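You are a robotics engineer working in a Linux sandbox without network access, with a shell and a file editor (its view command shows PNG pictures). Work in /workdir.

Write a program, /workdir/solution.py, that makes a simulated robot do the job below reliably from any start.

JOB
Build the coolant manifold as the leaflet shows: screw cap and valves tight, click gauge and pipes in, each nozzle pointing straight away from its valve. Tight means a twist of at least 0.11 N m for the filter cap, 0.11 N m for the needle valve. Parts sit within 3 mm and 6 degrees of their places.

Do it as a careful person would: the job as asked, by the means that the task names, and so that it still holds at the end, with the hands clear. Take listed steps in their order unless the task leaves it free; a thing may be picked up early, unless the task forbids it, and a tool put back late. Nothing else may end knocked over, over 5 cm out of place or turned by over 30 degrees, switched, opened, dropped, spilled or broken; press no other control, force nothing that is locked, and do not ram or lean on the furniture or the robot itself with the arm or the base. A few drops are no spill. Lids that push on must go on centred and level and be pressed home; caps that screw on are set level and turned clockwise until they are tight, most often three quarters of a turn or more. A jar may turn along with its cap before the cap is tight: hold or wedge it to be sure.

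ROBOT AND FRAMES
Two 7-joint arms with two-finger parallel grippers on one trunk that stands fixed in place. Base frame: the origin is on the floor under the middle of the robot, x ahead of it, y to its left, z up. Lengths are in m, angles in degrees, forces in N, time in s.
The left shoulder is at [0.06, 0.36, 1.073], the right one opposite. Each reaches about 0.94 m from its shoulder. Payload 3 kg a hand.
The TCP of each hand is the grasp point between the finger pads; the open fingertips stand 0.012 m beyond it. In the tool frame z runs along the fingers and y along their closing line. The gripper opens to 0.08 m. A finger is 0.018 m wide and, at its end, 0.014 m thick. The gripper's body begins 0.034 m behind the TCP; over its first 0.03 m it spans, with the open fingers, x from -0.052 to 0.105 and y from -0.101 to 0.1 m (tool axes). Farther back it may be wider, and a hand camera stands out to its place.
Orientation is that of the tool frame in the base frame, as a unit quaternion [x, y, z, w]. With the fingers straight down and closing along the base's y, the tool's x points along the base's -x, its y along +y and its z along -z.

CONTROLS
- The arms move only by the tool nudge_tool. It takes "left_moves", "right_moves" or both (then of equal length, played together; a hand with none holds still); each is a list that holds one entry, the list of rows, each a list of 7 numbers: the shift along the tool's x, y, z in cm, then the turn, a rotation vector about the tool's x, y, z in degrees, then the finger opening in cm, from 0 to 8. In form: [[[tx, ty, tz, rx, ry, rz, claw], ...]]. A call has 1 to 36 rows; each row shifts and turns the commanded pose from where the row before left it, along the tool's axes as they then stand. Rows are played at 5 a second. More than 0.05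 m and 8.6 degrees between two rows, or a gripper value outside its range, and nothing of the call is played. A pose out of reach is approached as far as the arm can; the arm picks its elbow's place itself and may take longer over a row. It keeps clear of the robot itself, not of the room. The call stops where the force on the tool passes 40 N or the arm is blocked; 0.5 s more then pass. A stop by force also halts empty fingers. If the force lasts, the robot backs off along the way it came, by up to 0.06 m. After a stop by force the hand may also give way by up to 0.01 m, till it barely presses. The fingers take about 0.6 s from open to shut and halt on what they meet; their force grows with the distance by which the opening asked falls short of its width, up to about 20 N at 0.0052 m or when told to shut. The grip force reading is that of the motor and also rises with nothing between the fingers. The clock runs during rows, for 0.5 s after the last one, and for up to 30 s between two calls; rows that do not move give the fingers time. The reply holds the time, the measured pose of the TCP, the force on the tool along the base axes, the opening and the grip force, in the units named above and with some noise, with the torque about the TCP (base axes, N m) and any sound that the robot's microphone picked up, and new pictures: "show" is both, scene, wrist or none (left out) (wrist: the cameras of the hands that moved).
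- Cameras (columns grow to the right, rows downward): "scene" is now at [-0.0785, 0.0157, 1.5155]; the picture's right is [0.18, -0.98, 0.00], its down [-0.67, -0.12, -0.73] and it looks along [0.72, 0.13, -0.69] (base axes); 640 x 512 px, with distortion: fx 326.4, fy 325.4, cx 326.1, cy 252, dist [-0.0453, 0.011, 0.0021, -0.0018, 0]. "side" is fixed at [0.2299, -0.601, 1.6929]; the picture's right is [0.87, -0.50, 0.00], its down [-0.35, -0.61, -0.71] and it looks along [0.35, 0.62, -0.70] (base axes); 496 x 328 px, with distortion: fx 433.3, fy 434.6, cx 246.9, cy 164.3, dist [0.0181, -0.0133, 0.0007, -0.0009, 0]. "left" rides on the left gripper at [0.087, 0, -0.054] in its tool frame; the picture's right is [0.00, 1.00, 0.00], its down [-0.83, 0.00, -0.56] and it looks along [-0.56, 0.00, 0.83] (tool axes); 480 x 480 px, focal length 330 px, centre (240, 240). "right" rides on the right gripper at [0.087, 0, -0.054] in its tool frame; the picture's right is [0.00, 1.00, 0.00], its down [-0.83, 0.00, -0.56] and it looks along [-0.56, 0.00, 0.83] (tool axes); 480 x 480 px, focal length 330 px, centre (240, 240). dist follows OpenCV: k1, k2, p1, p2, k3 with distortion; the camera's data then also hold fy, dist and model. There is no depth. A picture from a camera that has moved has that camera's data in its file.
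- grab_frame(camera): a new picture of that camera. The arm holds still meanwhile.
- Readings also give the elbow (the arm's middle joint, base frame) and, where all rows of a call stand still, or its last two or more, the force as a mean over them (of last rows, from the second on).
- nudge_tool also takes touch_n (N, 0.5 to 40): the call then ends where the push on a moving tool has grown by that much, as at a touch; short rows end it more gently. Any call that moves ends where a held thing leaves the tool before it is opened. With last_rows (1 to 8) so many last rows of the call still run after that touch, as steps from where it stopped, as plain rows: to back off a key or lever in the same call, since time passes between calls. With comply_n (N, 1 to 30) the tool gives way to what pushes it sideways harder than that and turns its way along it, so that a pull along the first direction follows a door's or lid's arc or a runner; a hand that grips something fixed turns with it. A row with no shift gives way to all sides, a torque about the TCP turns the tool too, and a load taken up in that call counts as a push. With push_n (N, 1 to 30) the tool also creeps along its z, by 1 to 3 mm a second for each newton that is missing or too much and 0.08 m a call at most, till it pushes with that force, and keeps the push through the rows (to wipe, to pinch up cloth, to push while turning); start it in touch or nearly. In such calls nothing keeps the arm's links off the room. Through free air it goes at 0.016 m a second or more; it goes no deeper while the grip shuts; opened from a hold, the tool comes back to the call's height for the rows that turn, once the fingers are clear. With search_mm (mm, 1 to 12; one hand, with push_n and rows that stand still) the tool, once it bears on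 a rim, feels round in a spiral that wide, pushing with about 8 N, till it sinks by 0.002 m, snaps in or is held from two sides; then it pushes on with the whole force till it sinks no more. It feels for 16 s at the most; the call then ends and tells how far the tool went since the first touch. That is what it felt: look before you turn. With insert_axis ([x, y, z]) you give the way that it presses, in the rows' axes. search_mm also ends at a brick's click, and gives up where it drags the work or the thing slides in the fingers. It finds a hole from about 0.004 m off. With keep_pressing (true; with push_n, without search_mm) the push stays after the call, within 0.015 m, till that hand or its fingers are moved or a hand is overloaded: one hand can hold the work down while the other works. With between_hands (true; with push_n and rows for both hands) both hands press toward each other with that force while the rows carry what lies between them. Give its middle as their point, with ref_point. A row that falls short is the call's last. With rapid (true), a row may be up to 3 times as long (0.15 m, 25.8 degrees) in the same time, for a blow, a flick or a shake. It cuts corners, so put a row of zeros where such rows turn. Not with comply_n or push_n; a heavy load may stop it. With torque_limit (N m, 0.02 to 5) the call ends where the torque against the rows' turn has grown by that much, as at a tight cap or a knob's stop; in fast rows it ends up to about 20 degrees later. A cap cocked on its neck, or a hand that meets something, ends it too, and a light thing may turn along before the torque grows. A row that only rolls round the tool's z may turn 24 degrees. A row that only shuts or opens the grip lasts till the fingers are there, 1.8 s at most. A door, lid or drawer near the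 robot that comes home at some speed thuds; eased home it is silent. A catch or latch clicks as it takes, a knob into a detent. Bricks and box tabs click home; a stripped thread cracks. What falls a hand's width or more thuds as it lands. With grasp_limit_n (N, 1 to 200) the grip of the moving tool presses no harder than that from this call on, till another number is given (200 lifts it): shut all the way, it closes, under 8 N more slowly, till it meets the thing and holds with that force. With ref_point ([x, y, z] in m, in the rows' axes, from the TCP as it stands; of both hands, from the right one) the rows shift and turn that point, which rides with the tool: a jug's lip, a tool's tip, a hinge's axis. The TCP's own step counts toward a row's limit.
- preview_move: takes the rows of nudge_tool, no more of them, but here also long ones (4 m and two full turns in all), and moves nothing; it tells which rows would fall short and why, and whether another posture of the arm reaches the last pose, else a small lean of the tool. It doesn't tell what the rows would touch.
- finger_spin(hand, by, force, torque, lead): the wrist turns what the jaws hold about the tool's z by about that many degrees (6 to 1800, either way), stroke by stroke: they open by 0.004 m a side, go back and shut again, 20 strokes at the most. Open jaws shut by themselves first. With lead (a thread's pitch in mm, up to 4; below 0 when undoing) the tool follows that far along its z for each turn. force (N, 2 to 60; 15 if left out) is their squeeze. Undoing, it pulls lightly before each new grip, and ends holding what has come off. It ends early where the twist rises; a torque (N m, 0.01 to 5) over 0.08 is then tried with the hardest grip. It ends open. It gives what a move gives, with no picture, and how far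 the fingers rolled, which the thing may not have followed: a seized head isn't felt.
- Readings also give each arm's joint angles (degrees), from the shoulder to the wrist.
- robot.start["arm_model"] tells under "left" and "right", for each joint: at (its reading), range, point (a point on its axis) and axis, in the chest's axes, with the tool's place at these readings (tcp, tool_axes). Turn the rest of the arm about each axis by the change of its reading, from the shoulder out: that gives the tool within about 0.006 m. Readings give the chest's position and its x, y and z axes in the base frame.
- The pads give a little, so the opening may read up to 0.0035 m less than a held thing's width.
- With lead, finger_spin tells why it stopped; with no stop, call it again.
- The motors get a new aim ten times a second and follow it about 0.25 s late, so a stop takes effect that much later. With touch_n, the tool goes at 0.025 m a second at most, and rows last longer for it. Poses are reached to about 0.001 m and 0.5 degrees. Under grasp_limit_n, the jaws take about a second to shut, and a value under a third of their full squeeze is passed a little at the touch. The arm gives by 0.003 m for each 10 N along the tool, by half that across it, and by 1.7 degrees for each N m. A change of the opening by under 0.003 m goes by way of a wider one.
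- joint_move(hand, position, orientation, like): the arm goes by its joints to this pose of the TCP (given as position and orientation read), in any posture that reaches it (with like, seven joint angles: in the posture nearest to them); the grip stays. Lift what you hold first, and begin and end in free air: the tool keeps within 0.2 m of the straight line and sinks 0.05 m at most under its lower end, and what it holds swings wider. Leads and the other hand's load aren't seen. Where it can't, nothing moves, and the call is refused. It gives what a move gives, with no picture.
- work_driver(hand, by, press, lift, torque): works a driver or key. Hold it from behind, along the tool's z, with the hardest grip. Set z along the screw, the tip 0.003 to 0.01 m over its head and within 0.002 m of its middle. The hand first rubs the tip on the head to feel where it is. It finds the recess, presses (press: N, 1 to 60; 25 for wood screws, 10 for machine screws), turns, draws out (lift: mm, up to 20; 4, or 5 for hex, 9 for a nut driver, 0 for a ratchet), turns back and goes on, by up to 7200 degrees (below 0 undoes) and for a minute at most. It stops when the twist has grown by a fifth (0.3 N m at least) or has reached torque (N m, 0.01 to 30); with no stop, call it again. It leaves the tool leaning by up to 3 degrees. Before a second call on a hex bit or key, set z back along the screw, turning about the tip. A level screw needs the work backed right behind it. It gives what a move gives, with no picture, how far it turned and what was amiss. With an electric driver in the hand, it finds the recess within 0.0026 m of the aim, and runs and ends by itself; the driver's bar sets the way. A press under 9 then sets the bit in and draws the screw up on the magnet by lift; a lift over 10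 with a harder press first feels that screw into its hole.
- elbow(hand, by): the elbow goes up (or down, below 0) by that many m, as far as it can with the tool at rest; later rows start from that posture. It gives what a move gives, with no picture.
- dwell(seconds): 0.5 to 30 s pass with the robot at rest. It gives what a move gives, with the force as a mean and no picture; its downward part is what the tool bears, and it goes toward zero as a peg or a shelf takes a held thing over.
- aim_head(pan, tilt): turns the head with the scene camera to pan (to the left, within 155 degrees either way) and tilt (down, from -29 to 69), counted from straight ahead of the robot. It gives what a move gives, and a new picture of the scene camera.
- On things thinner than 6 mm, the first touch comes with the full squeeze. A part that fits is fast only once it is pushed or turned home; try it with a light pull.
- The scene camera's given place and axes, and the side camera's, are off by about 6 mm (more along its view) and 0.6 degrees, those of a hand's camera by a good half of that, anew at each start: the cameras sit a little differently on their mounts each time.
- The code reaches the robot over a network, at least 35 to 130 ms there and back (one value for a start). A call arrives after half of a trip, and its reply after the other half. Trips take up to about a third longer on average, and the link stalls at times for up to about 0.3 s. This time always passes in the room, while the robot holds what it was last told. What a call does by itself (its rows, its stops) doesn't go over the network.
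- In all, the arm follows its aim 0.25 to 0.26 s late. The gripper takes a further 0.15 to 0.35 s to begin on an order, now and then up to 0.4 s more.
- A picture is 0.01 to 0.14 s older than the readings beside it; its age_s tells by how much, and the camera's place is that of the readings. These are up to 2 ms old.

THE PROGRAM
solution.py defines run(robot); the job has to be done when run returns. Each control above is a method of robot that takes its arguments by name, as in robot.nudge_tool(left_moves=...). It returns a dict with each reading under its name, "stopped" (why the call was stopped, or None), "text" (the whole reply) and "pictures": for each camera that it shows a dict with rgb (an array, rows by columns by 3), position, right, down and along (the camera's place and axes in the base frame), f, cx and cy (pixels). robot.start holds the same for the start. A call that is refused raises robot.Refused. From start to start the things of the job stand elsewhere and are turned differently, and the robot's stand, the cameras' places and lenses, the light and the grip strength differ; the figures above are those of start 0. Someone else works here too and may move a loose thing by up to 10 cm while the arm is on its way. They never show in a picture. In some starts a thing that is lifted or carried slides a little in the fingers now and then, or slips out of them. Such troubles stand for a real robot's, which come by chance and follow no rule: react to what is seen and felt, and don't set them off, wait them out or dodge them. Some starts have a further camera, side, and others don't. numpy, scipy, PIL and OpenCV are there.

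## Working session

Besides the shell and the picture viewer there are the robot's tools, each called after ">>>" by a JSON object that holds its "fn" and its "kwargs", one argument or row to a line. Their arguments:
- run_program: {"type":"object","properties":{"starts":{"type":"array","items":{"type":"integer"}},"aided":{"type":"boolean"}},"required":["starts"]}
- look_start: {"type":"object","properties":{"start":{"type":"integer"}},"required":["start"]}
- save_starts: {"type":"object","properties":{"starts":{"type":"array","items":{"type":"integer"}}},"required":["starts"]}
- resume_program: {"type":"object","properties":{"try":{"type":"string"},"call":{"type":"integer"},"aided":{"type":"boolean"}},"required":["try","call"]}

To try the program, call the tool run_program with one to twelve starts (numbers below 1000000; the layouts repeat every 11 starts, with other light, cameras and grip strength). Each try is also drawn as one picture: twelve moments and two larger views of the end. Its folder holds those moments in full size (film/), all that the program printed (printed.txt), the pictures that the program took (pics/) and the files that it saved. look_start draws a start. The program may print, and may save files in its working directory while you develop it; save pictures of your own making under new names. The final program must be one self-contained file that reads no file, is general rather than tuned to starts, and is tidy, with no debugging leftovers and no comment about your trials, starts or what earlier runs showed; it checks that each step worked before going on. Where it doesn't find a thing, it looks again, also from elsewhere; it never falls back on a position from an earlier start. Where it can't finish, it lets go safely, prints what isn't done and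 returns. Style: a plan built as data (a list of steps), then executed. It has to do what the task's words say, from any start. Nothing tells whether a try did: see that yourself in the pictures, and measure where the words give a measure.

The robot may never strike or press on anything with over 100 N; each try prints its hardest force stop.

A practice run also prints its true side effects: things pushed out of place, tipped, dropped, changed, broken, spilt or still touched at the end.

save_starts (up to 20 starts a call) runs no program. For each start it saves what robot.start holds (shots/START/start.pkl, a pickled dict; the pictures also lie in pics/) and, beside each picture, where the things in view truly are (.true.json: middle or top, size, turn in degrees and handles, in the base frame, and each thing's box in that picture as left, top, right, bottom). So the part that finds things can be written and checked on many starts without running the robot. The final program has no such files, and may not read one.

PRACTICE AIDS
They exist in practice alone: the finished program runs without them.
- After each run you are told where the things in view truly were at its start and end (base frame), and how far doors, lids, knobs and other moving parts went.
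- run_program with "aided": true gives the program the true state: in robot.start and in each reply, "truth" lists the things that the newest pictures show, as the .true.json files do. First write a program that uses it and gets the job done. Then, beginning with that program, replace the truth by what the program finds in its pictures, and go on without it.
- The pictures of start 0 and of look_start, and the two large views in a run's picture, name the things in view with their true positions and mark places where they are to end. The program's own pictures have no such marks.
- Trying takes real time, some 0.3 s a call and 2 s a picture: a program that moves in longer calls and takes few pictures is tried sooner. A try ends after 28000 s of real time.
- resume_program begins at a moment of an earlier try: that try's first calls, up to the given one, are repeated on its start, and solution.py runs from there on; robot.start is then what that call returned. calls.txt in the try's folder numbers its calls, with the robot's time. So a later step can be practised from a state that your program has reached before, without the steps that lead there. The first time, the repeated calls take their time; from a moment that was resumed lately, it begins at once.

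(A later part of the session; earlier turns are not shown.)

>>> {"fn": "run_program", "kwargs": {
  "starts": [156,157,158,159,160,161,162,163,164,165,166,167]
}}

```text
start 156: the program ran to its end; ended at 1039 s after 333 calls; force stops 0; side effects: none; picture: runs/030_start156/film.png
truly, at the start (base frame, m): manifold block middle [0.832, 0.109, 0.759], turned 176.0 degrees; gauze strainer middle [0.623, 0.033, 0.764], turned -80.0 degrees; filter cap middle [0.653, -0.202, 0.756], turned -8.0 degrees; pressure gauge middle [0.69, 0.196, 0.766], turned -127.0 degrees; needle valve middle [0.624, 0.511, 0.758], turned 42.0 degrees; short nozzle pipe middle [0.844, -0.049, 0.784], turned 116.0 degrees; needle valve middle [0.743, 0.271, 0.758], turned 70.0 degrees; middle nozzle pipe middle [0.871, -0.085, 0.797], turned 142.0 degrees; needle valve middle [0.653, 0.455, 0.758], turned 44.0 degrees; tall nozzle pipe middle [0.81, -0.001, 0.809], turned 126.0 degrees; pipe holder middle [0.823, -0.059, 0.753], turned -54.0 degrees; valve holder middle [0.715, 0.41, 0.75], turned -90.0 degrees
truly, at the end (base frame, m): manifold block middle [0.637, -0.072, 0.759], turned 60.0 degrees; gauze strainer middle [0.599, -0.137, 0.77], turned -81.0 degrees; filter cap middle [0.6, -0.136, 0.786], turned 3.0 degrees; pressure gauge middle [0.625, -0.093, 0.784], turned 58.0 degrees; needle valve middle [0.678, 0.034, 0.779], turned 16.0 degrees; short nozzle pipe middle [0.682, -0.077, 0.788], turned 60.0 degrees; needle valve middle [0.631, -0.047, 0.779], turned 81.0 degrees; middle nozzle pipe middle [0.705, -0.036, 0.8], turned 60.0 degrees; needle valve middle [0.655, -0.006, 0.779], turned 48.0 degrees; tall nozzle pipe middle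 [0.729, 0.005, 0.813], turned 61.0 degrees

start 157: the program ran to its end; ended at 1040 s after 349 calls; force stops 0; side effects: none; picture: runs/030_start157/film.png
truly, at the start (base frame, m): manifold block middle [0.8, 0.18, 0.759], turned 31.0 degrees; gauze strainer middle [0.608, -0.288, 0.764], turned 23.0 degrees; filter cap middle [0.677, -0.051, 0.756], turned -157.0 degrees; pressure gauge middle [0.741, 0.487, 0.754], turned 16.0 degrees; needle valve middle [0.618, 0.167, 0.758], turned 151.0 degrees; short nozzle pipe middle [0.824, -0.149, 0.784], turned 60.0 degrees; needle valve middle [0.721, 0.015, 0.758], turned -173.0 degrees; middle nozzle pipe middle [0.809, -0.191, 0.797], turned 85.0 degrees; needle valve middle [0.838, 0.423, 0.758], turned -77.0 degrees; tall nozzle pipe middle [0.845, -0.094, 0.809], turned 70.0 degrees; pipe holder middle [0.803, -0.137, 0.753], turned -110.0 degrees; valve holder middle [0.669, 0.435, 0.75], turned -105.0 degrees
truly, at the end (base frame, m): manifold block middle [0.632, 0.038, 0.759], turned 61.0 degrees; gauze strainer middle [0.596, -0.027, 0.77], turned 24.0 degrees; filter cap middle [0.596, -0.028, 0.786], turned -151.0 degrees; pressure gauge middle [0.62, 0.016, 0.784], turned 61.0 degrees; needle valve middle [0.648, 0.104, 0.779], turned -36.0 degrees; short nozzle pipe middle [0.677, 0.035, 0.788], turned 63.0 degrees; needle valve middle [0.625, 0.062, 0.779], turned -169.0 degrees; middle nozzle pipe middle [0.7, 0.075, 0.8], turned 61.0 degrees; needle valve middle [0.671, 0.145, 0.779], turned -57.0 degrees; tall nozzle pipe middle [0.722, 0.116, 0.813], turned 60.0 degrees

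start 158: the program ran to its end; ended at 1242 s after 429 calls; force stops 0; side effects: none; picture: runs/030_start158/film.png
truly, at the start (base frame, m): manifold block middle [0.728, 0.068, 0.759], turned 4.0 degrees; gauze strainer middle [0.648, -0.119, 0.764], turned 104.0 degrees; filter cap middle [0.607, -0.24, 0.756], turned -135.0 degrees; pressure gauge middle [0.606, 0.436, 0.766], turned 54.0 degrees; needle valve middle [0.848, 0.313, 0.758], turned -81.0 degrees; short nozzle pipe middle [0.834, -0.178, 0.784], turned 56.0 degrees; needle valve middle [0.773, 0.142, 0.758], turned 139.0 degrees; middle nozzle pipe middle [0.816, -0.219, 0.797], turned 81.0 degrees; needle valve middle [0.789, 0.276, 0.758], turned 162.0 degrees; tall nozzle pipe middle [0.859, -0.124, 0.809], turned 66.0 degrees; valve holder middle [0.715, 0.41, 0.75], turned -90.0 degrees; pipe holder middle [0.814, -0.164, 0.753], turned -114.0 degrees
truly, at the end (base frame, m): manifold block middle [0.621, 0.069, 0.759], turned 86.0 degrees; gauze strainer middle [0.617, -0.005, 0.77], turned 100.0 degrees; filter cap middle [0.616, -0.005, 0.786], turned -130.0 degrees; pressure gauge middle [0.62, 0.045, 0.784], turned 85.0 degrees; needle valve middle [0.61, 0.183, 0.779], turned -115.0 degrees; short nozzle pipe middle [0.663, 0.086, 0.788], turned 89.0 degrees; needle valve middle [0.604, 0.089, 0.779], turned 147.0 degrees; middle nozzle pipe middle [0.666, 0.133, 0.8], turned 88.0 degrees; needle valve middle [0.607, 0.136, 0.779], turned -6.0 degrees; tall nozzle pipe middle [0.669, 0.179, 0.813], turned 87.0 degrees
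  setback: the left arm stopped: stopped in row 20 (left hand): the held thing left the tool

start 159: the program ran to its end; ended at 1020 s after 327 calls; force stops 0; side effects: none; picture: runs/030_start159/film.png
truly, at the start (base frame, m): manifold block middle [0.568, -0.491, 0.759], turned -138.0 degrees; gauze strainer middle [0.653, -0.541, 0.764], turned -110.0 degrees; filter cap middle [0.364, -0.544, 0.756], turned -75.0 degrees; pressure gauge middle [0.901, -0.134, 0.766], turned -32.0 degrees; needle valve middle [0.53, -0.295, 0.758], turned -35.0 degrees; short nozzle pipe middle [0.438, -0.7, 0.784], turned 48.0 degrees; needle valve middle [0.602, -0.262, 0.758], turned -37.0 degrees; middle nozzle pipe middle [0.414, -0.738, 0.797], turned 73.0 degrees; needle valve middle [0.559, -0.375, 0.758], turned -153.0 degrees; tall nozzle pipe middle [0.47, -0.65, 0.809], turned 58.0 degrees; pipe holder middle [0.42, -0.684, 0.753], turned -122.0 degrees; leaflet middle [0.797, -0.631, 0.873], turned -134.0 degrees; valve holder middle [0.76, -0.251, 0.75], turned -135.0 degrees
truly, at the end (base frame, m): manifold block middle [0.608, -0.463, 0.759], turned -164.0 degrees; gauze strainer middle [0.68, -0.442, 0.77], turned -108.0 degrees; filter cap middle [0.68, -0.442, 0.786], turned -64.0 degrees; pressure gauge middle [0.632, -0.456, 0.784], turned -163.0 degrees; needle valve middle [0.55, -0.498, 0.779], turned -70.0 degrees; short nozzle pipe middle [0.579, -0.429, 0.788], turned -162.0 degrees; needle valve middle [0.505, -0.511, 0.779], turned -72.0 degrees; middle nozzle pipe middle [0.534, -0.442, 0.8], turned -164.0 degrees; needle valve middle [0.595, -0.485, 0.779], turned -143.0 degrees; tall nozzle pipe middle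 [0.489, -0.455, 0.813], turned -164.0 degrees

start 160: the program ran to its end; ended at 1097 s after 371 calls; force stops 0; side effects: none; picture: runs/030_start160/film.png
truly, at the start (base frame, m): manifold block middle [0.819, 0.23, 0.759], turned -3.0 degrees; gauze strainer middle [0.8, 0.111, 0.764], turned -111.0 degrees; filter cap middle [0.676, -0.212, 0.756], turned -61.0 degrees; pressure gauge middle [0.8, 0.636, 0.766], turned 129.0 degrees; needle valve middle [0.594, 0.381, 0.758], turned -175.0 degrees; short nozzle pipe middle [0.897, -0.022, 0.784], turned 93.0 degrees; needle valve middle [0.626, 0.076, 0.758], turned 5.0 degrees; middle nozzle pipe middle [0.908, -0.065, 0.797], turned 118.0 degrees; needle valve middle [0.647, 0.349, 0.758], turned -8.0 degrees; tall nozzle pipe middle [0.885, 0.036, 0.809], turned 103.0 degrees; valve holder middle [0.715, 0.46, 0.75], turned -90.0 degrees
truly, at the end (base frame, m): manifold block middle [0.7, 0.094, 0.759], turned 90.0 degrees; gauze strainer middle [0.699, 0.019, 0.77], turned -126.0 degrees; filter cap middle [0.699, 0.019, 0.786], turned -40.0 degrees; pressure gauge middle [0.7, 0.069, 0.784], turned 91.0 degrees; needle valve middle [0.682, 0.206, 0.779], turned -173.0 degrees; short nozzle pipe middle [0.741, 0.112, 0.788], turned 90.0 degrees; needle valve middle [0.682, 0.112, 0.779], turned 7.0 degrees; middle nozzle pipe middle [0.741, 0.16, 0.8], turned 91.0 degrees; needle valve middle [0.682, 0.159, 0.779], turned 7.0 degrees; tall nozzle pipe middle [0.741, 0.206, 0.813], turned 88.0 degrees

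start 161: the program ran to its end; ended at 1255 s after 436 calls; force stops 0; side effects: none; picture: runs/030_start161/film.png
truly, at the start (base frame, m): manifold block middle [0.893, 0.128, 0.759], turned 103.0 degrees; gauze strainer middle [0.641, 0.205, 0.764], turned -109.0 degrees; filter cap middle [0.721, 0.075, 0.756], turned -150.0 degrees; pressure gauge middle [0.757, 0.554, 0.766], turned 15.0 degrees; needle valve middle [0.654, 0.36, 0.758], turned -93.0 degrees; short nozzle pipe middle [0.798, -0.194, 0.784], turned 43.0 degrees; needle valve middle [0.741, 0.252, 0.758], turned 143.0 degrees; middle nozzle pipe middle [0.772, -0.23, 0.797], turned 68.0 degrees; needle valve middle [0.622, 0.003, 0.758], turned -89.0 degrees; tall nozzle pipe middle [0.835, -0.147, 0.809], turned 53.0 degrees; valve holder middle [0.765, 0.41, 0.75], turned -90.0 degrees
truly, at the end (base frame, m): manifold block middle [0.686, -0.037, 0.759], turned 75.0 degrees; gauze strainer middle [0.668, -0.109, 0.77], turned -124.0 degrees; filter cap middle [0.667, -0.109, 0.786], turned 106.0 degrees; pressure gauge middle [0.68, -0.061, 0.784], turned 74.0 degrees; needle valve middle [0.674, -0.015, 0.779], turned -100.0 degrees; short nozzle pipe middle [0.731, -0.029, 0.788], turned 76.0 degrees; needle valve middle [0.686, 0.031, 0.779], turned 101.0 degrees; middle nozzle pipe middle [0.743, 0.015, 0.8], turned 75.0 degrees; needle valve middle [0.698, 0.076, 0.779], turned -95.0 degrees; tall nozzle pipe middle [0.755, 0.061, 0.813], turned 74.0 degrees
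  setback: the left arm stopped: stopped in row 7 (left hand): the held thing left the tool
  setback: the right arm stopped: stopped in row 8 (right hand): the held thing left the tool

start 162: the program ran to its end; ended at 1078 s after 371 calls; force stops 0; side effects: none; picture: runs/030_start162/film.png
truly, at the start (base frame, m): manifold block middle [0.735, 0.112, 0.759], turned -99.0 degrees; gauze strainer middle [0.58, 0.16, 0.764], turned -31.0 degrees; filter cap middle [0.631, -0.125, 0.756], turned 101.0 degrees; pressure gauge middle [0.813, 0.533, 0.766], turned -103.0 degrees; needle valve middle [0.609, 0.224, 0.758], turned -111.0 degrees; short nozzle pipe middle [0.783, -0.192, 0.784], turned 41.0 degrees; needle valve middle [0.83, 0.175, 0.758], turned 66.0 degrees; middle nozzle pipe middle [0.755, -0.227, 0.797], turned 67.0 degrees; needle valve middle [0.627, 0.491, 0.758], turned -131.0 degrees; tall nozzle pipe middle [0.82, -0.146, 0.809], turned 52.0 degrees; pipe holder middle [0.767, -0.174, 0.753], turned -128.0 degrees; valve holder middle [0.715, 0.41, 0.75], turned -90.0 degrees
truly, at the end (base frame, m): manifold block middle [0.666, 0.093, 0.759], turned -107.0 degrees; gauze strainer middle [0.688, 0.164, 0.77], turned -33.0 degrees; filter cap middle [0.688, 0.165, 0.786], turned 108.0 degrees; pressure gauge middle [0.673, 0.117, 0.784], turned -108.0 degrees; needle valve middle [0.678, 0.07, 0.779], turned -109.0 degrees; short nozzle pipe middle [0.621, 0.087, 0.788], turned -106.0 degrees; needle valve middle [0.664, 0.025, 0.779], turned 21.0 degrees; middle nozzle pipe middle [0.607, 0.043, 0.8], turned -106.0 degrees; needle valve middle [0.65, -0.019, 0.779], turned 172.0 degrees; tall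 nozzle pipe middle [0.594, -0.002, 0.813], turned -108.0 degrees

start 163: the program ran to its end; ended at 1100 s after 381 calls; force stops 0; side effects: none; picture: runs/030_start163/film.png
truly, at the start (base frame, m): manifold block middle [0.717, 0.013, 0.759], turned 178.0 degrees; gauze strainer middle [0.679, -0.078, 0.764], turned -94.0 degrees; filter cap middle [0.82, 0.153, 0.756], turned -38.0 degrees; pressure gauge middle [0.644, 0.23, 0.766], turned 140.0 degrees; needle valve middle [0.849, 0.494, 0.758], turned 127.0 degrees; short nozzle pipe middle [0.793, -0.151, 0.784], turned 57.0 degrees; needle valve middle [0.579, 0.173, 0.758], turned 75.0 degrees; middle nozzle pipe middle [0.775, -0.192, 0.797], turned 82.0 degrees; needle valve middle [0.665, 0.131, 0.758], turned 7.0 degrees; tall nozzle pipe middle [0.817, -0.097, 0.809], turned 67.0 degrees; pipe holder middle [0.773, -0.138, 0.753], turned -113.0 degrees; valve holder middle [0.715, 0.41, 0.75], turned -90.0 degrees
truly, at the end (base frame, m): manifold block middle [0.588, -0.049, 0.759], turned 91.0 degrees; gauze strainer middle [0.589, -0.124, 0.77], turned -94.0 degrees; filter cap middle [0.588, -0.124, 0.786], turned -12.0 degrees; pressure gauge middle [0.588, -0.074, 0.784], turned 91.0 degrees; needle valve middle [0.569, 0.063, 0.779], turned 164.0 degrees; short nozzle pipe middle [0.629, -0.03, 0.788], turned 91.0 degrees; needle valve middle [0.569, 0.016, 0.779], turned 105.0 degrees; middle nozzle pipe middle [0.628, 0.016, 0.8], turned 90.0 degrees; needle valve middle [0.57, -0.031, 0.779], turned -6.0 degrees; tall nozzle pipe middle [0.628, 0.064, 0.813], turned 91.0 degrees

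start 164: the program ran to its end; ended at 1174 s after 406 calls; force stops 0; side effects: none; picture: runs/030_start164/film.png
truly, at the start (base frame, m): manifold block middle [0.81, 0.13, 0.759], turned 89.0 degrees; gauze strainer middle [0.697, 0.1, 0.764], turned 64.0 degrees; filter cap middle [0.747, -0.274, 0.756], turned -28.0 degrees; pressure gauge middle [0.646, 0.173, 0.766], turned 17.0 degrees; needle valve middle [0.59, 0.403, 0.758], turned -16.0 degrees; short nozzle pipe middle [0.781, -0.143, 0.784], turned 87.0 degrees; needle valve middle [0.788, 0.564, 0.749], turned -37.0 degrees; middle nozzle pipe middle [0.787, -0.187, 0.797], turned 112.0 degrees; needle valve middle [0.678, 0.306, 0.749], turned 128.0 degrees; tall nozzle pipe middle [0.775, -0.084, 0.809], turned 97.0 degrees; pipe holder middle [0.758, -0.142, 0.753], turned -83.0 degrees; valve holder middle [0.742, 0.431, 0.75], turned -120.0 degrees
truly, at the end (base frame, m): manifold block middle [0.603, -0.015, 0.759], turned 91.0 degrees; gauze strainer middle [0.605, -0.09, 0.77], turned 64.0 degrees; filter cap middle [0.605, -0.09, 0.786], turned -69.0 degrees; pressure gauge middle [0.604, -0.04, 0.784], turned 90.0 degrees; needle valve middle [0.584, 0.05, 0.779], turned -40.0 degrees; short nozzle pipe middle [0.644, 0.005, 0.788], turned 93.0 degrees; needle valve middle [0.582, 0.097, 0.779], turned 107.0 degrees; middle nozzle pipe middle [0.643, 0.051, 0.8], turned 92.0 degrees; needle valve middle [0.585, 0.003, 0.779], turned 71.0 degrees; tall nozzle pipe middle [0.641, 0.098, 0.813], turned 91.0 degrees
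  setback: the left arm stopped: stopped in row 16 (left hand): the held thing left the tool

start 165: the program ran to its end; ended at 1357 s after 471 calls; force stops 0; side effects: none; picture: runs/030_start165/film.png
truly, at the start (base frame, m): manifold block middle [0.812, 0.05, 0.759], turned -175.0 degrees; gauze strainer middle [0.706, 0.13, 0.764], turned -93.0 degrees; filter cap middle [0.628, -0.117, 0.756], turned -142.0 degrees; pressure gauge middle [0.867, 0.367, 0.766], turned 159.0 degrees; needle valve middle [0.606, 0.369, 0.758], turned -80.0 degrees; short nozzle pipe middle [0.834, -0.161, 0.784], turned 90.0 degrees; needle valve middle [0.745, 0.214, 0.758], turned -138.0 degrees; middle nozzle pipe middle [0.842, -0.205, 0.797], turned 116.0 degrees; needle valve middle [0.664, 0.127, 0.758], turned -8.0 degrees; tall nozzle pipe middle [0.824, -0.103, 0.809], turned 101.0 degrees; valve holder middle [0.715, 0.41, 0.75], turned -90.0 degrees; pipe holder middle [0.81, -0.161, 0.753], turned -79.0 degrees
truly, at the end (base frame, m): manifold block middle [0.582, 0.063, 0.759], turned 93.0 degrees; gauze strainer middle [0.586, -0.012, 0.77], turned -91.0 degrees; filter cap middle [0.586, -0.012, 0.786], turned -127.0 degrees; pressure gauge middle [0.583, 0.038, 0.784], turned 92.0 degrees; needle valve middle [0.559, 0.174, 0.779], turned -57.0 degrees; short nozzle pipe middle [0.622, 0.083, 0.788], turned 93.0 degrees; needle valve middle [0.561, 0.127, 0.779], turned -83.0 degrees; middle nozzle pipe middle [0.62, 0.13, 0.8], turned 92.0 degrees; needle valve middle [0.563, 0.08, 0.779], turned -2.0 degrees; tall nozzle pipe middle [0.618, 0.177, 0.813], turned 93.0 degrees
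  setback: the left arm stopped: stopped in row 14 (left hand): the held thing left the tool
  setback: the right arm stopped: stopped in row 8 (right hand): the held thing left the tool

start 166: the program ran to its end; ended at 1086 s after 366 calls; force stops 0; side effects: none; picture: runs/030_start166/film.png
truly, at the start (base frame, m): manifold block middle [0.714, 0.155, 0.759], turned 162.0 degrees; gauze strainer middle [0.703, -0.018, 0.764], turned 169.0 degrees; filter cap middle [0.666, -0.261, 0.756], turned 77.0 degrees; pressure gauge middle [0.677, 0.57, 0.766], turned 41.0 degrees; needle valve middle [0.592, 0.494, 0.758], turned -171.0 degrees; short nozzle pipe middle [0.896, -0.091, 0.784], turned 60.0 degrees; needle valve middle [0.622, 0.323, 0.758], turned -34.0 degrees; middle nozzle pipe middle [0.88, -0.132, 0.797], turned 85.0 degrees; needle valve middle [0.737, 0.554, 0.758], turned -68.0 degrees; tall nozzle pipe middle [0.917, -0.035, 0.809], turned 70.0 degrees; valve holder middle [0.715, 0.41, 0.75], turned -90.0 degrees
truly, at the end (base frame, m): manifold block middle [0.637, 0.087, 0.759], turned 74.0 degrees; gauze strainer middle [0.616, 0.015, 0.77], turned -178.0 degrees; filter cap middle [0.616, 0.015, 0.786], turned 63.0 degrees; pressure gauge middle [0.63, 0.063, 0.784], turned 73.0 degrees; needle valve middle [0.638, 0.155, 0.779], turned 161.0 degrees; short nozzle pipe middle [0.681, 0.094, 0.788], turned 75.0 degrees; needle valve middle [0.625, 0.11, 0.779], turned -29.0 degrees; middle nozzle pipe middle [0.694, 0.138, 0.8], turned 73.0 degrees; needle valve middle [0.651, 0.2, 0.779], turned -63.0 degrees; tall nozzle pipe middle [0.708, 0.183, 0.813], turned 73.0 degrees

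start 167: the program ran to its end; ended at 1106 s after 383 calls; force stops 0; side effects: none; picture: runs/030_start167/film.png
truly, at the start (base frame, m): manifold block middle [0.832, 0.109, 0.759], turned 176.0 degrees; gauze strainer middle [0.623, 0.033, 0.764], turned -80.0 degrees; filter cap middle [0.653, -0.202, 0.756], turned -8.0 degrees; pressure gauge middle [0.69, 0.196, 0.766], turned -127.0 degrees; needle valve middle [0.624, 0.511, 0.758], turned 42.0 degrees; short nozzle pipe middle [0.844, -0.048, 0.784], turned 116.0 degrees; needle valve middle [0.743, 0.271, 0.758], turned 70.0 degrees; middle nozzle pipe middle [0.871, -0.084, 0.797], turned 142.0 degrees; needle valve middle [0.653, 0.455, 0.758], turned 44.0 degrees; tall nozzle pipe middle [0.81, 0.0, 0.809], turned 126.0 degrees; valve holder middle [0.715, 0.41, 0.75], turned -90.0 degrees
truly, at the end (base frame, m): manifold block middle [0.646, -0.005, 0.759], turned 92.0 degrees; gauze strainer middle [0.649, -0.08, 0.77], turned 129.0 degrees; filter cap middle [0.648, -0.079, 0.786], turned 5.0 degrees; pressure gauge middle [0.647, -0.029, 0.784], turned 93.0 degrees; needle valve middle [0.624, 0.107, 0.779], turned 48.0 degrees; short nozzle pipe middle [0.686, 0.016, 0.788], turned 94.0 degrees; needle valve middle [0.627, 0.013, 0.779], turned 72.0 degrees; middle nozzle pipe middle [0.684, 0.062, 0.8], turned 92.0 degrees; needle valve middle [0.625, 0.06, 0.779], turned 1.0 degrees; tall nozzle pipe middle [0.683, 0.109, 0.813], turned 92.0 degrees
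```

```bash
cd /workdir; cat > /tmp/m.py <<'EOF'
import numpy as np,glob,cv2
# block(x,y,yaw), strainer, cap, gauge(+yaw), valves x3, short, middle, tall (+yaw)
D={156:[(637,-72,60),(599,-137),(600,-136),(625,-93,58),(678,34),(631,-47),(655,-6),(682,-77,60),(705,-36,60),(729,5,61)],
157:[(632,38,61),(596,-27),(596,-28),(620,16,61),(648,104),(625,62),(671,145),(677,35,63),(700,75,61),(722,116,60)],
158:[(621,69,86),(617,-5),(616,-5),(620,45,85),(610,183),(604,89),(607,136),(663,86,89),(666,133,88),(669,179,87)],
159:[(608,-463,-164),(680,-442),(680,-442),(632,-456,-163),(550,-498),(505,-511),(595,-485),(579,-429,-162),(534,-442,-164),(489,-455,-164)],
160:[(700,94,90),(699,19),(699,19),(700,69,91),(682,206),(682,112),(682,159),(741,112,90),(741,160,91),(741,206,88)],
161:[(686,-37,75),(668,-109),(667,-109),(680,-61,74),(674,-15),(686,31),(698,76),(731,-29,76),(743,15,75),(755,61,74)],
162:[(666,93,-107),(688,164),(688,165),(673,117,-108),(678,70),(664,25),(650,-19),(621,87,-106),(607,43,-106),(594,-2,-108)],
163:[(588,-49,91),(589,-124),(588,-124),(588,-74,91),(569,63),(569,16),(570,-31),(629,-30,91),(628,16,90),(628,64,91)],
164:[(603,-15,91),(605,-90),(605,-90),(604,-40,90),(584,50),(582,97),(585,3),(644,5,93),(643,51,92),(641,98,91)],
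165:[(582,63,93),(586,-12),(586,-12),(583,38,92),(559,174),(561,127),(563,80),(622,83,93),(620,130,92),(618,177,93)],
166:[(637,87,74),(616,15),(616,15),(630,63,73),(638,155),(625,110),(651,200),(681,94,75),(694,138,73),(708,183,73)],
167:[(646,-5,92),(649,-80),(648,-79),(647,-29,93),(624,107),(627,13),(625,60),(686,16,94),(684,62,92),(683,109,92)]}
L=[];Y=[]
for s,(b,*ps) in D.items():
    a=np.radians(b[2]);R=np.array([[np.cos(a),np.sin(a)],[-np.sin(a),np.cos(a)]])
    l=np.array([R@(np.array(p[:2])-b[:2]) for p in ps]); l[3:6]=l[3:6][np.argsort(l[3:6,0])]; L.append(l); Y.append([p[2]-b[2] for p in ps if len(p)>2])
L=np.array(L);m=np.median(L,0);print(m.round(1).tolist());print('worst mm',np.linalg.norm(L-m,axis=2).max(1).round(1));print('worst deg',np.abs(Y).max(1))
T=[]
for s in D:
    f=sorted(glob.glob(f'runs/030_start{s}/pics/*_[lr]*.png'),key=lambda f:int(f.split('/')[-1].split('_')[0]))[-1]
    i=cv2.resize(cv2.imread(f),(380,380));cv2.putText(i,str(s),(5,22),0,.7,(0,255,255),2);T.append(i)
cv2.imwrite('/tmp/end030.png',np.vstack([np.hstack(T[k:k+4]) for k in (0,4,8)]))
EOF
python /tmp/m.py; cmp solution.py runs/030_start167/solution.py && echo same_as_run; grep -n "#" solution.py | grep -v "# -----" ; sed -n 1,22p solution.py
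```

```text
[[-75.0, -0.0], [-75.0, -0.0], [-25.0, -0.1], [18.4, 17.8], [65.5, 17.9], [112.3, 17.7], [18.9, -41.0], [65.2, -41.1], [112.2, -41.0]]
worst mm [1.1 0.8 1.9 0.6 1.  1.4 0.8 1.3 1.3 1.  0.8 1.2]
worst deg [2 2 3 2 2 1 1 1 2 1 1 2]
same_as_run
493:DIAL_GREEN, DIAL_RED = 64.0, -25.0  # the middles of the arcs on the gauge's scale
494:BLOCK_BALANCE = -2.0  # where the block balances, in mm along it
923:# hole: its place on the block. rim: the height above the table at which a part that is off centre catches.
924:# rest, home: the height of the part's foot when it is let down and when it is fast (all in mm).
925:# facing: where the part's x has to point on the block. lead: the thread's pitch in mm.
939:TWIST = 0.14  # N m
965:SLIDE = PART_LIFT + 4 * MM  # how much lower than it was taken a part may come to hang
970:# frame: the thing's frame on the tool once the pads have shut.
971:# sure: the grasp tells how the part is turned about its axis, so that the part can be made fast from it.
973:# frame: the held thing's frame on the tool. shape, quality: what the camera saw of it when it was taken.
1925:            for pipe, frame in gone.items():  # one that isn't found elsewhere keeps its place, as an obstacle
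1934:# The spots at which a foot is tried for its hole, in mm along the pads and across them.
1946:        self.troubles = (Setback, robot.Refused, ValueError, IndexError)  # the last two: a fit with too little to go on
1948:    # ---- the hand's small moves
1997:    # ---- the block
2044:    # ---- the parts
"""Builds the coolant manifold of the leaflet with two arms and their hand cameras.

Lengths are in metres and angles in degrees. A pose is a 4 x 4 matrix in the base frame.
"""
import contextlib
import itertools
import math
from collections import namedtuple

import cv2
import numpy as np
from scipy import ndimage
from scipy.optimize import least_squares
from scipy.spatial import KDTree
from scipy.spatial.transform import Rotation

MM = 0.001
AHEAD, LEFT, UP = np.eye(3)
TABLE_Z = 0.74
TABLE_SIZE = (0.70, 1.20)
```

View /tmp/end030.png

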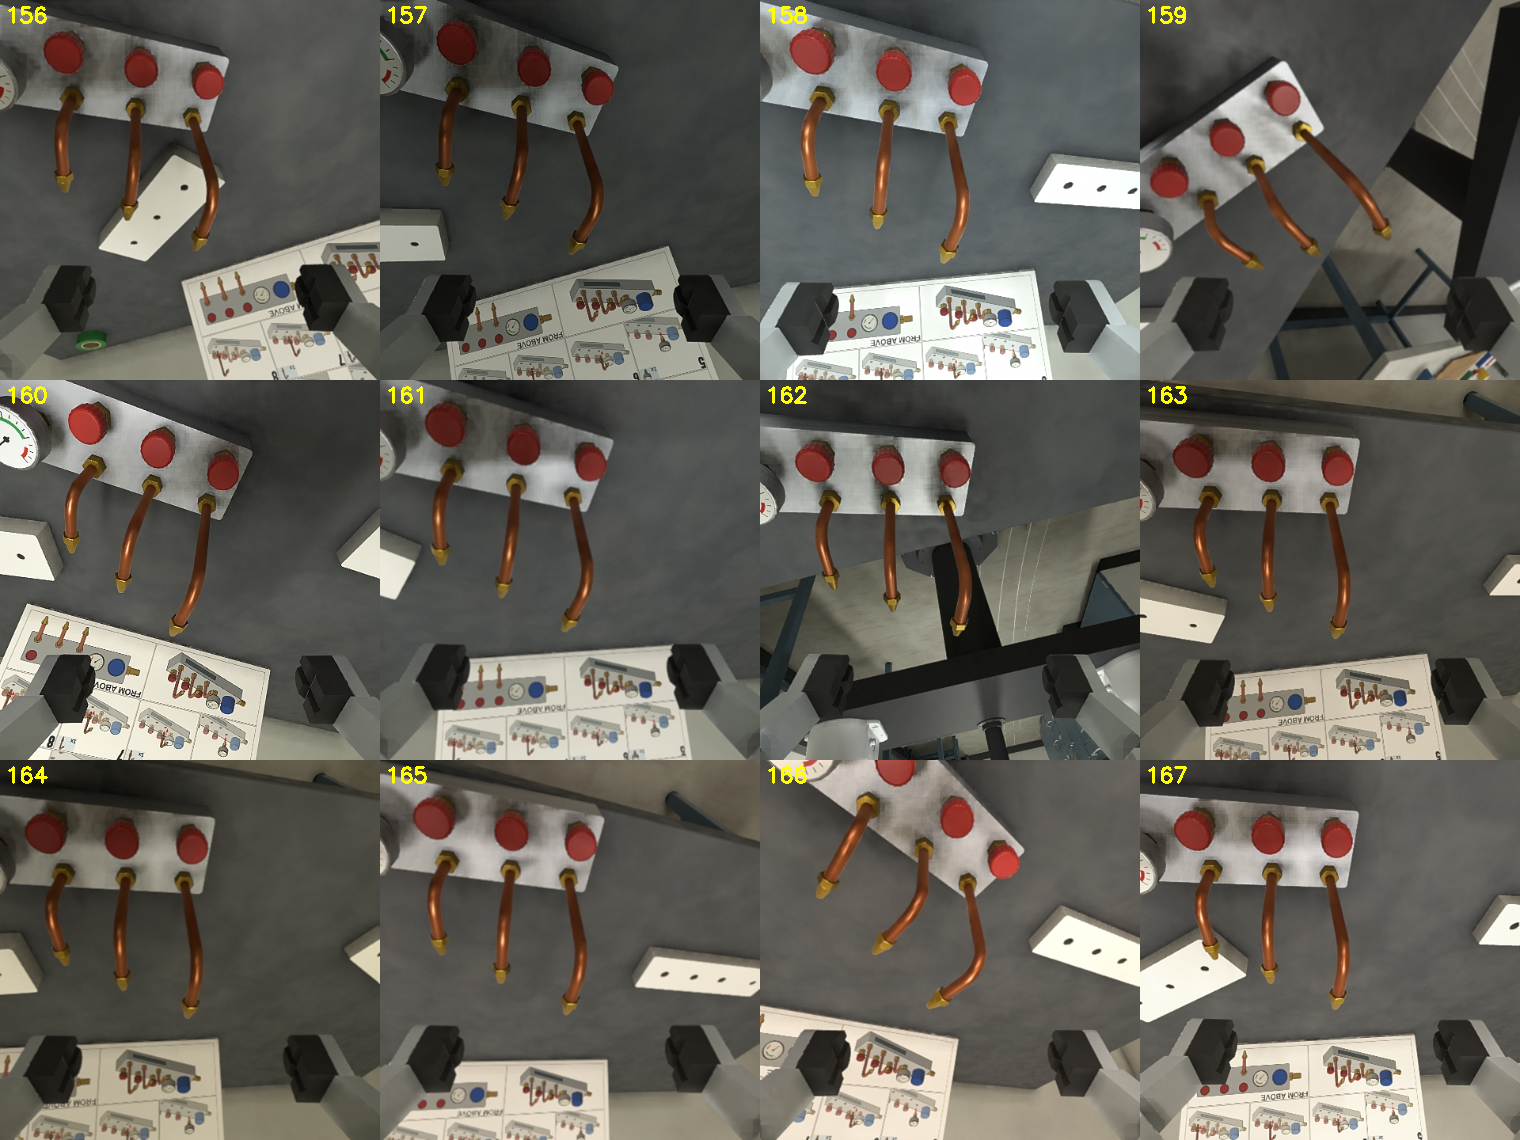

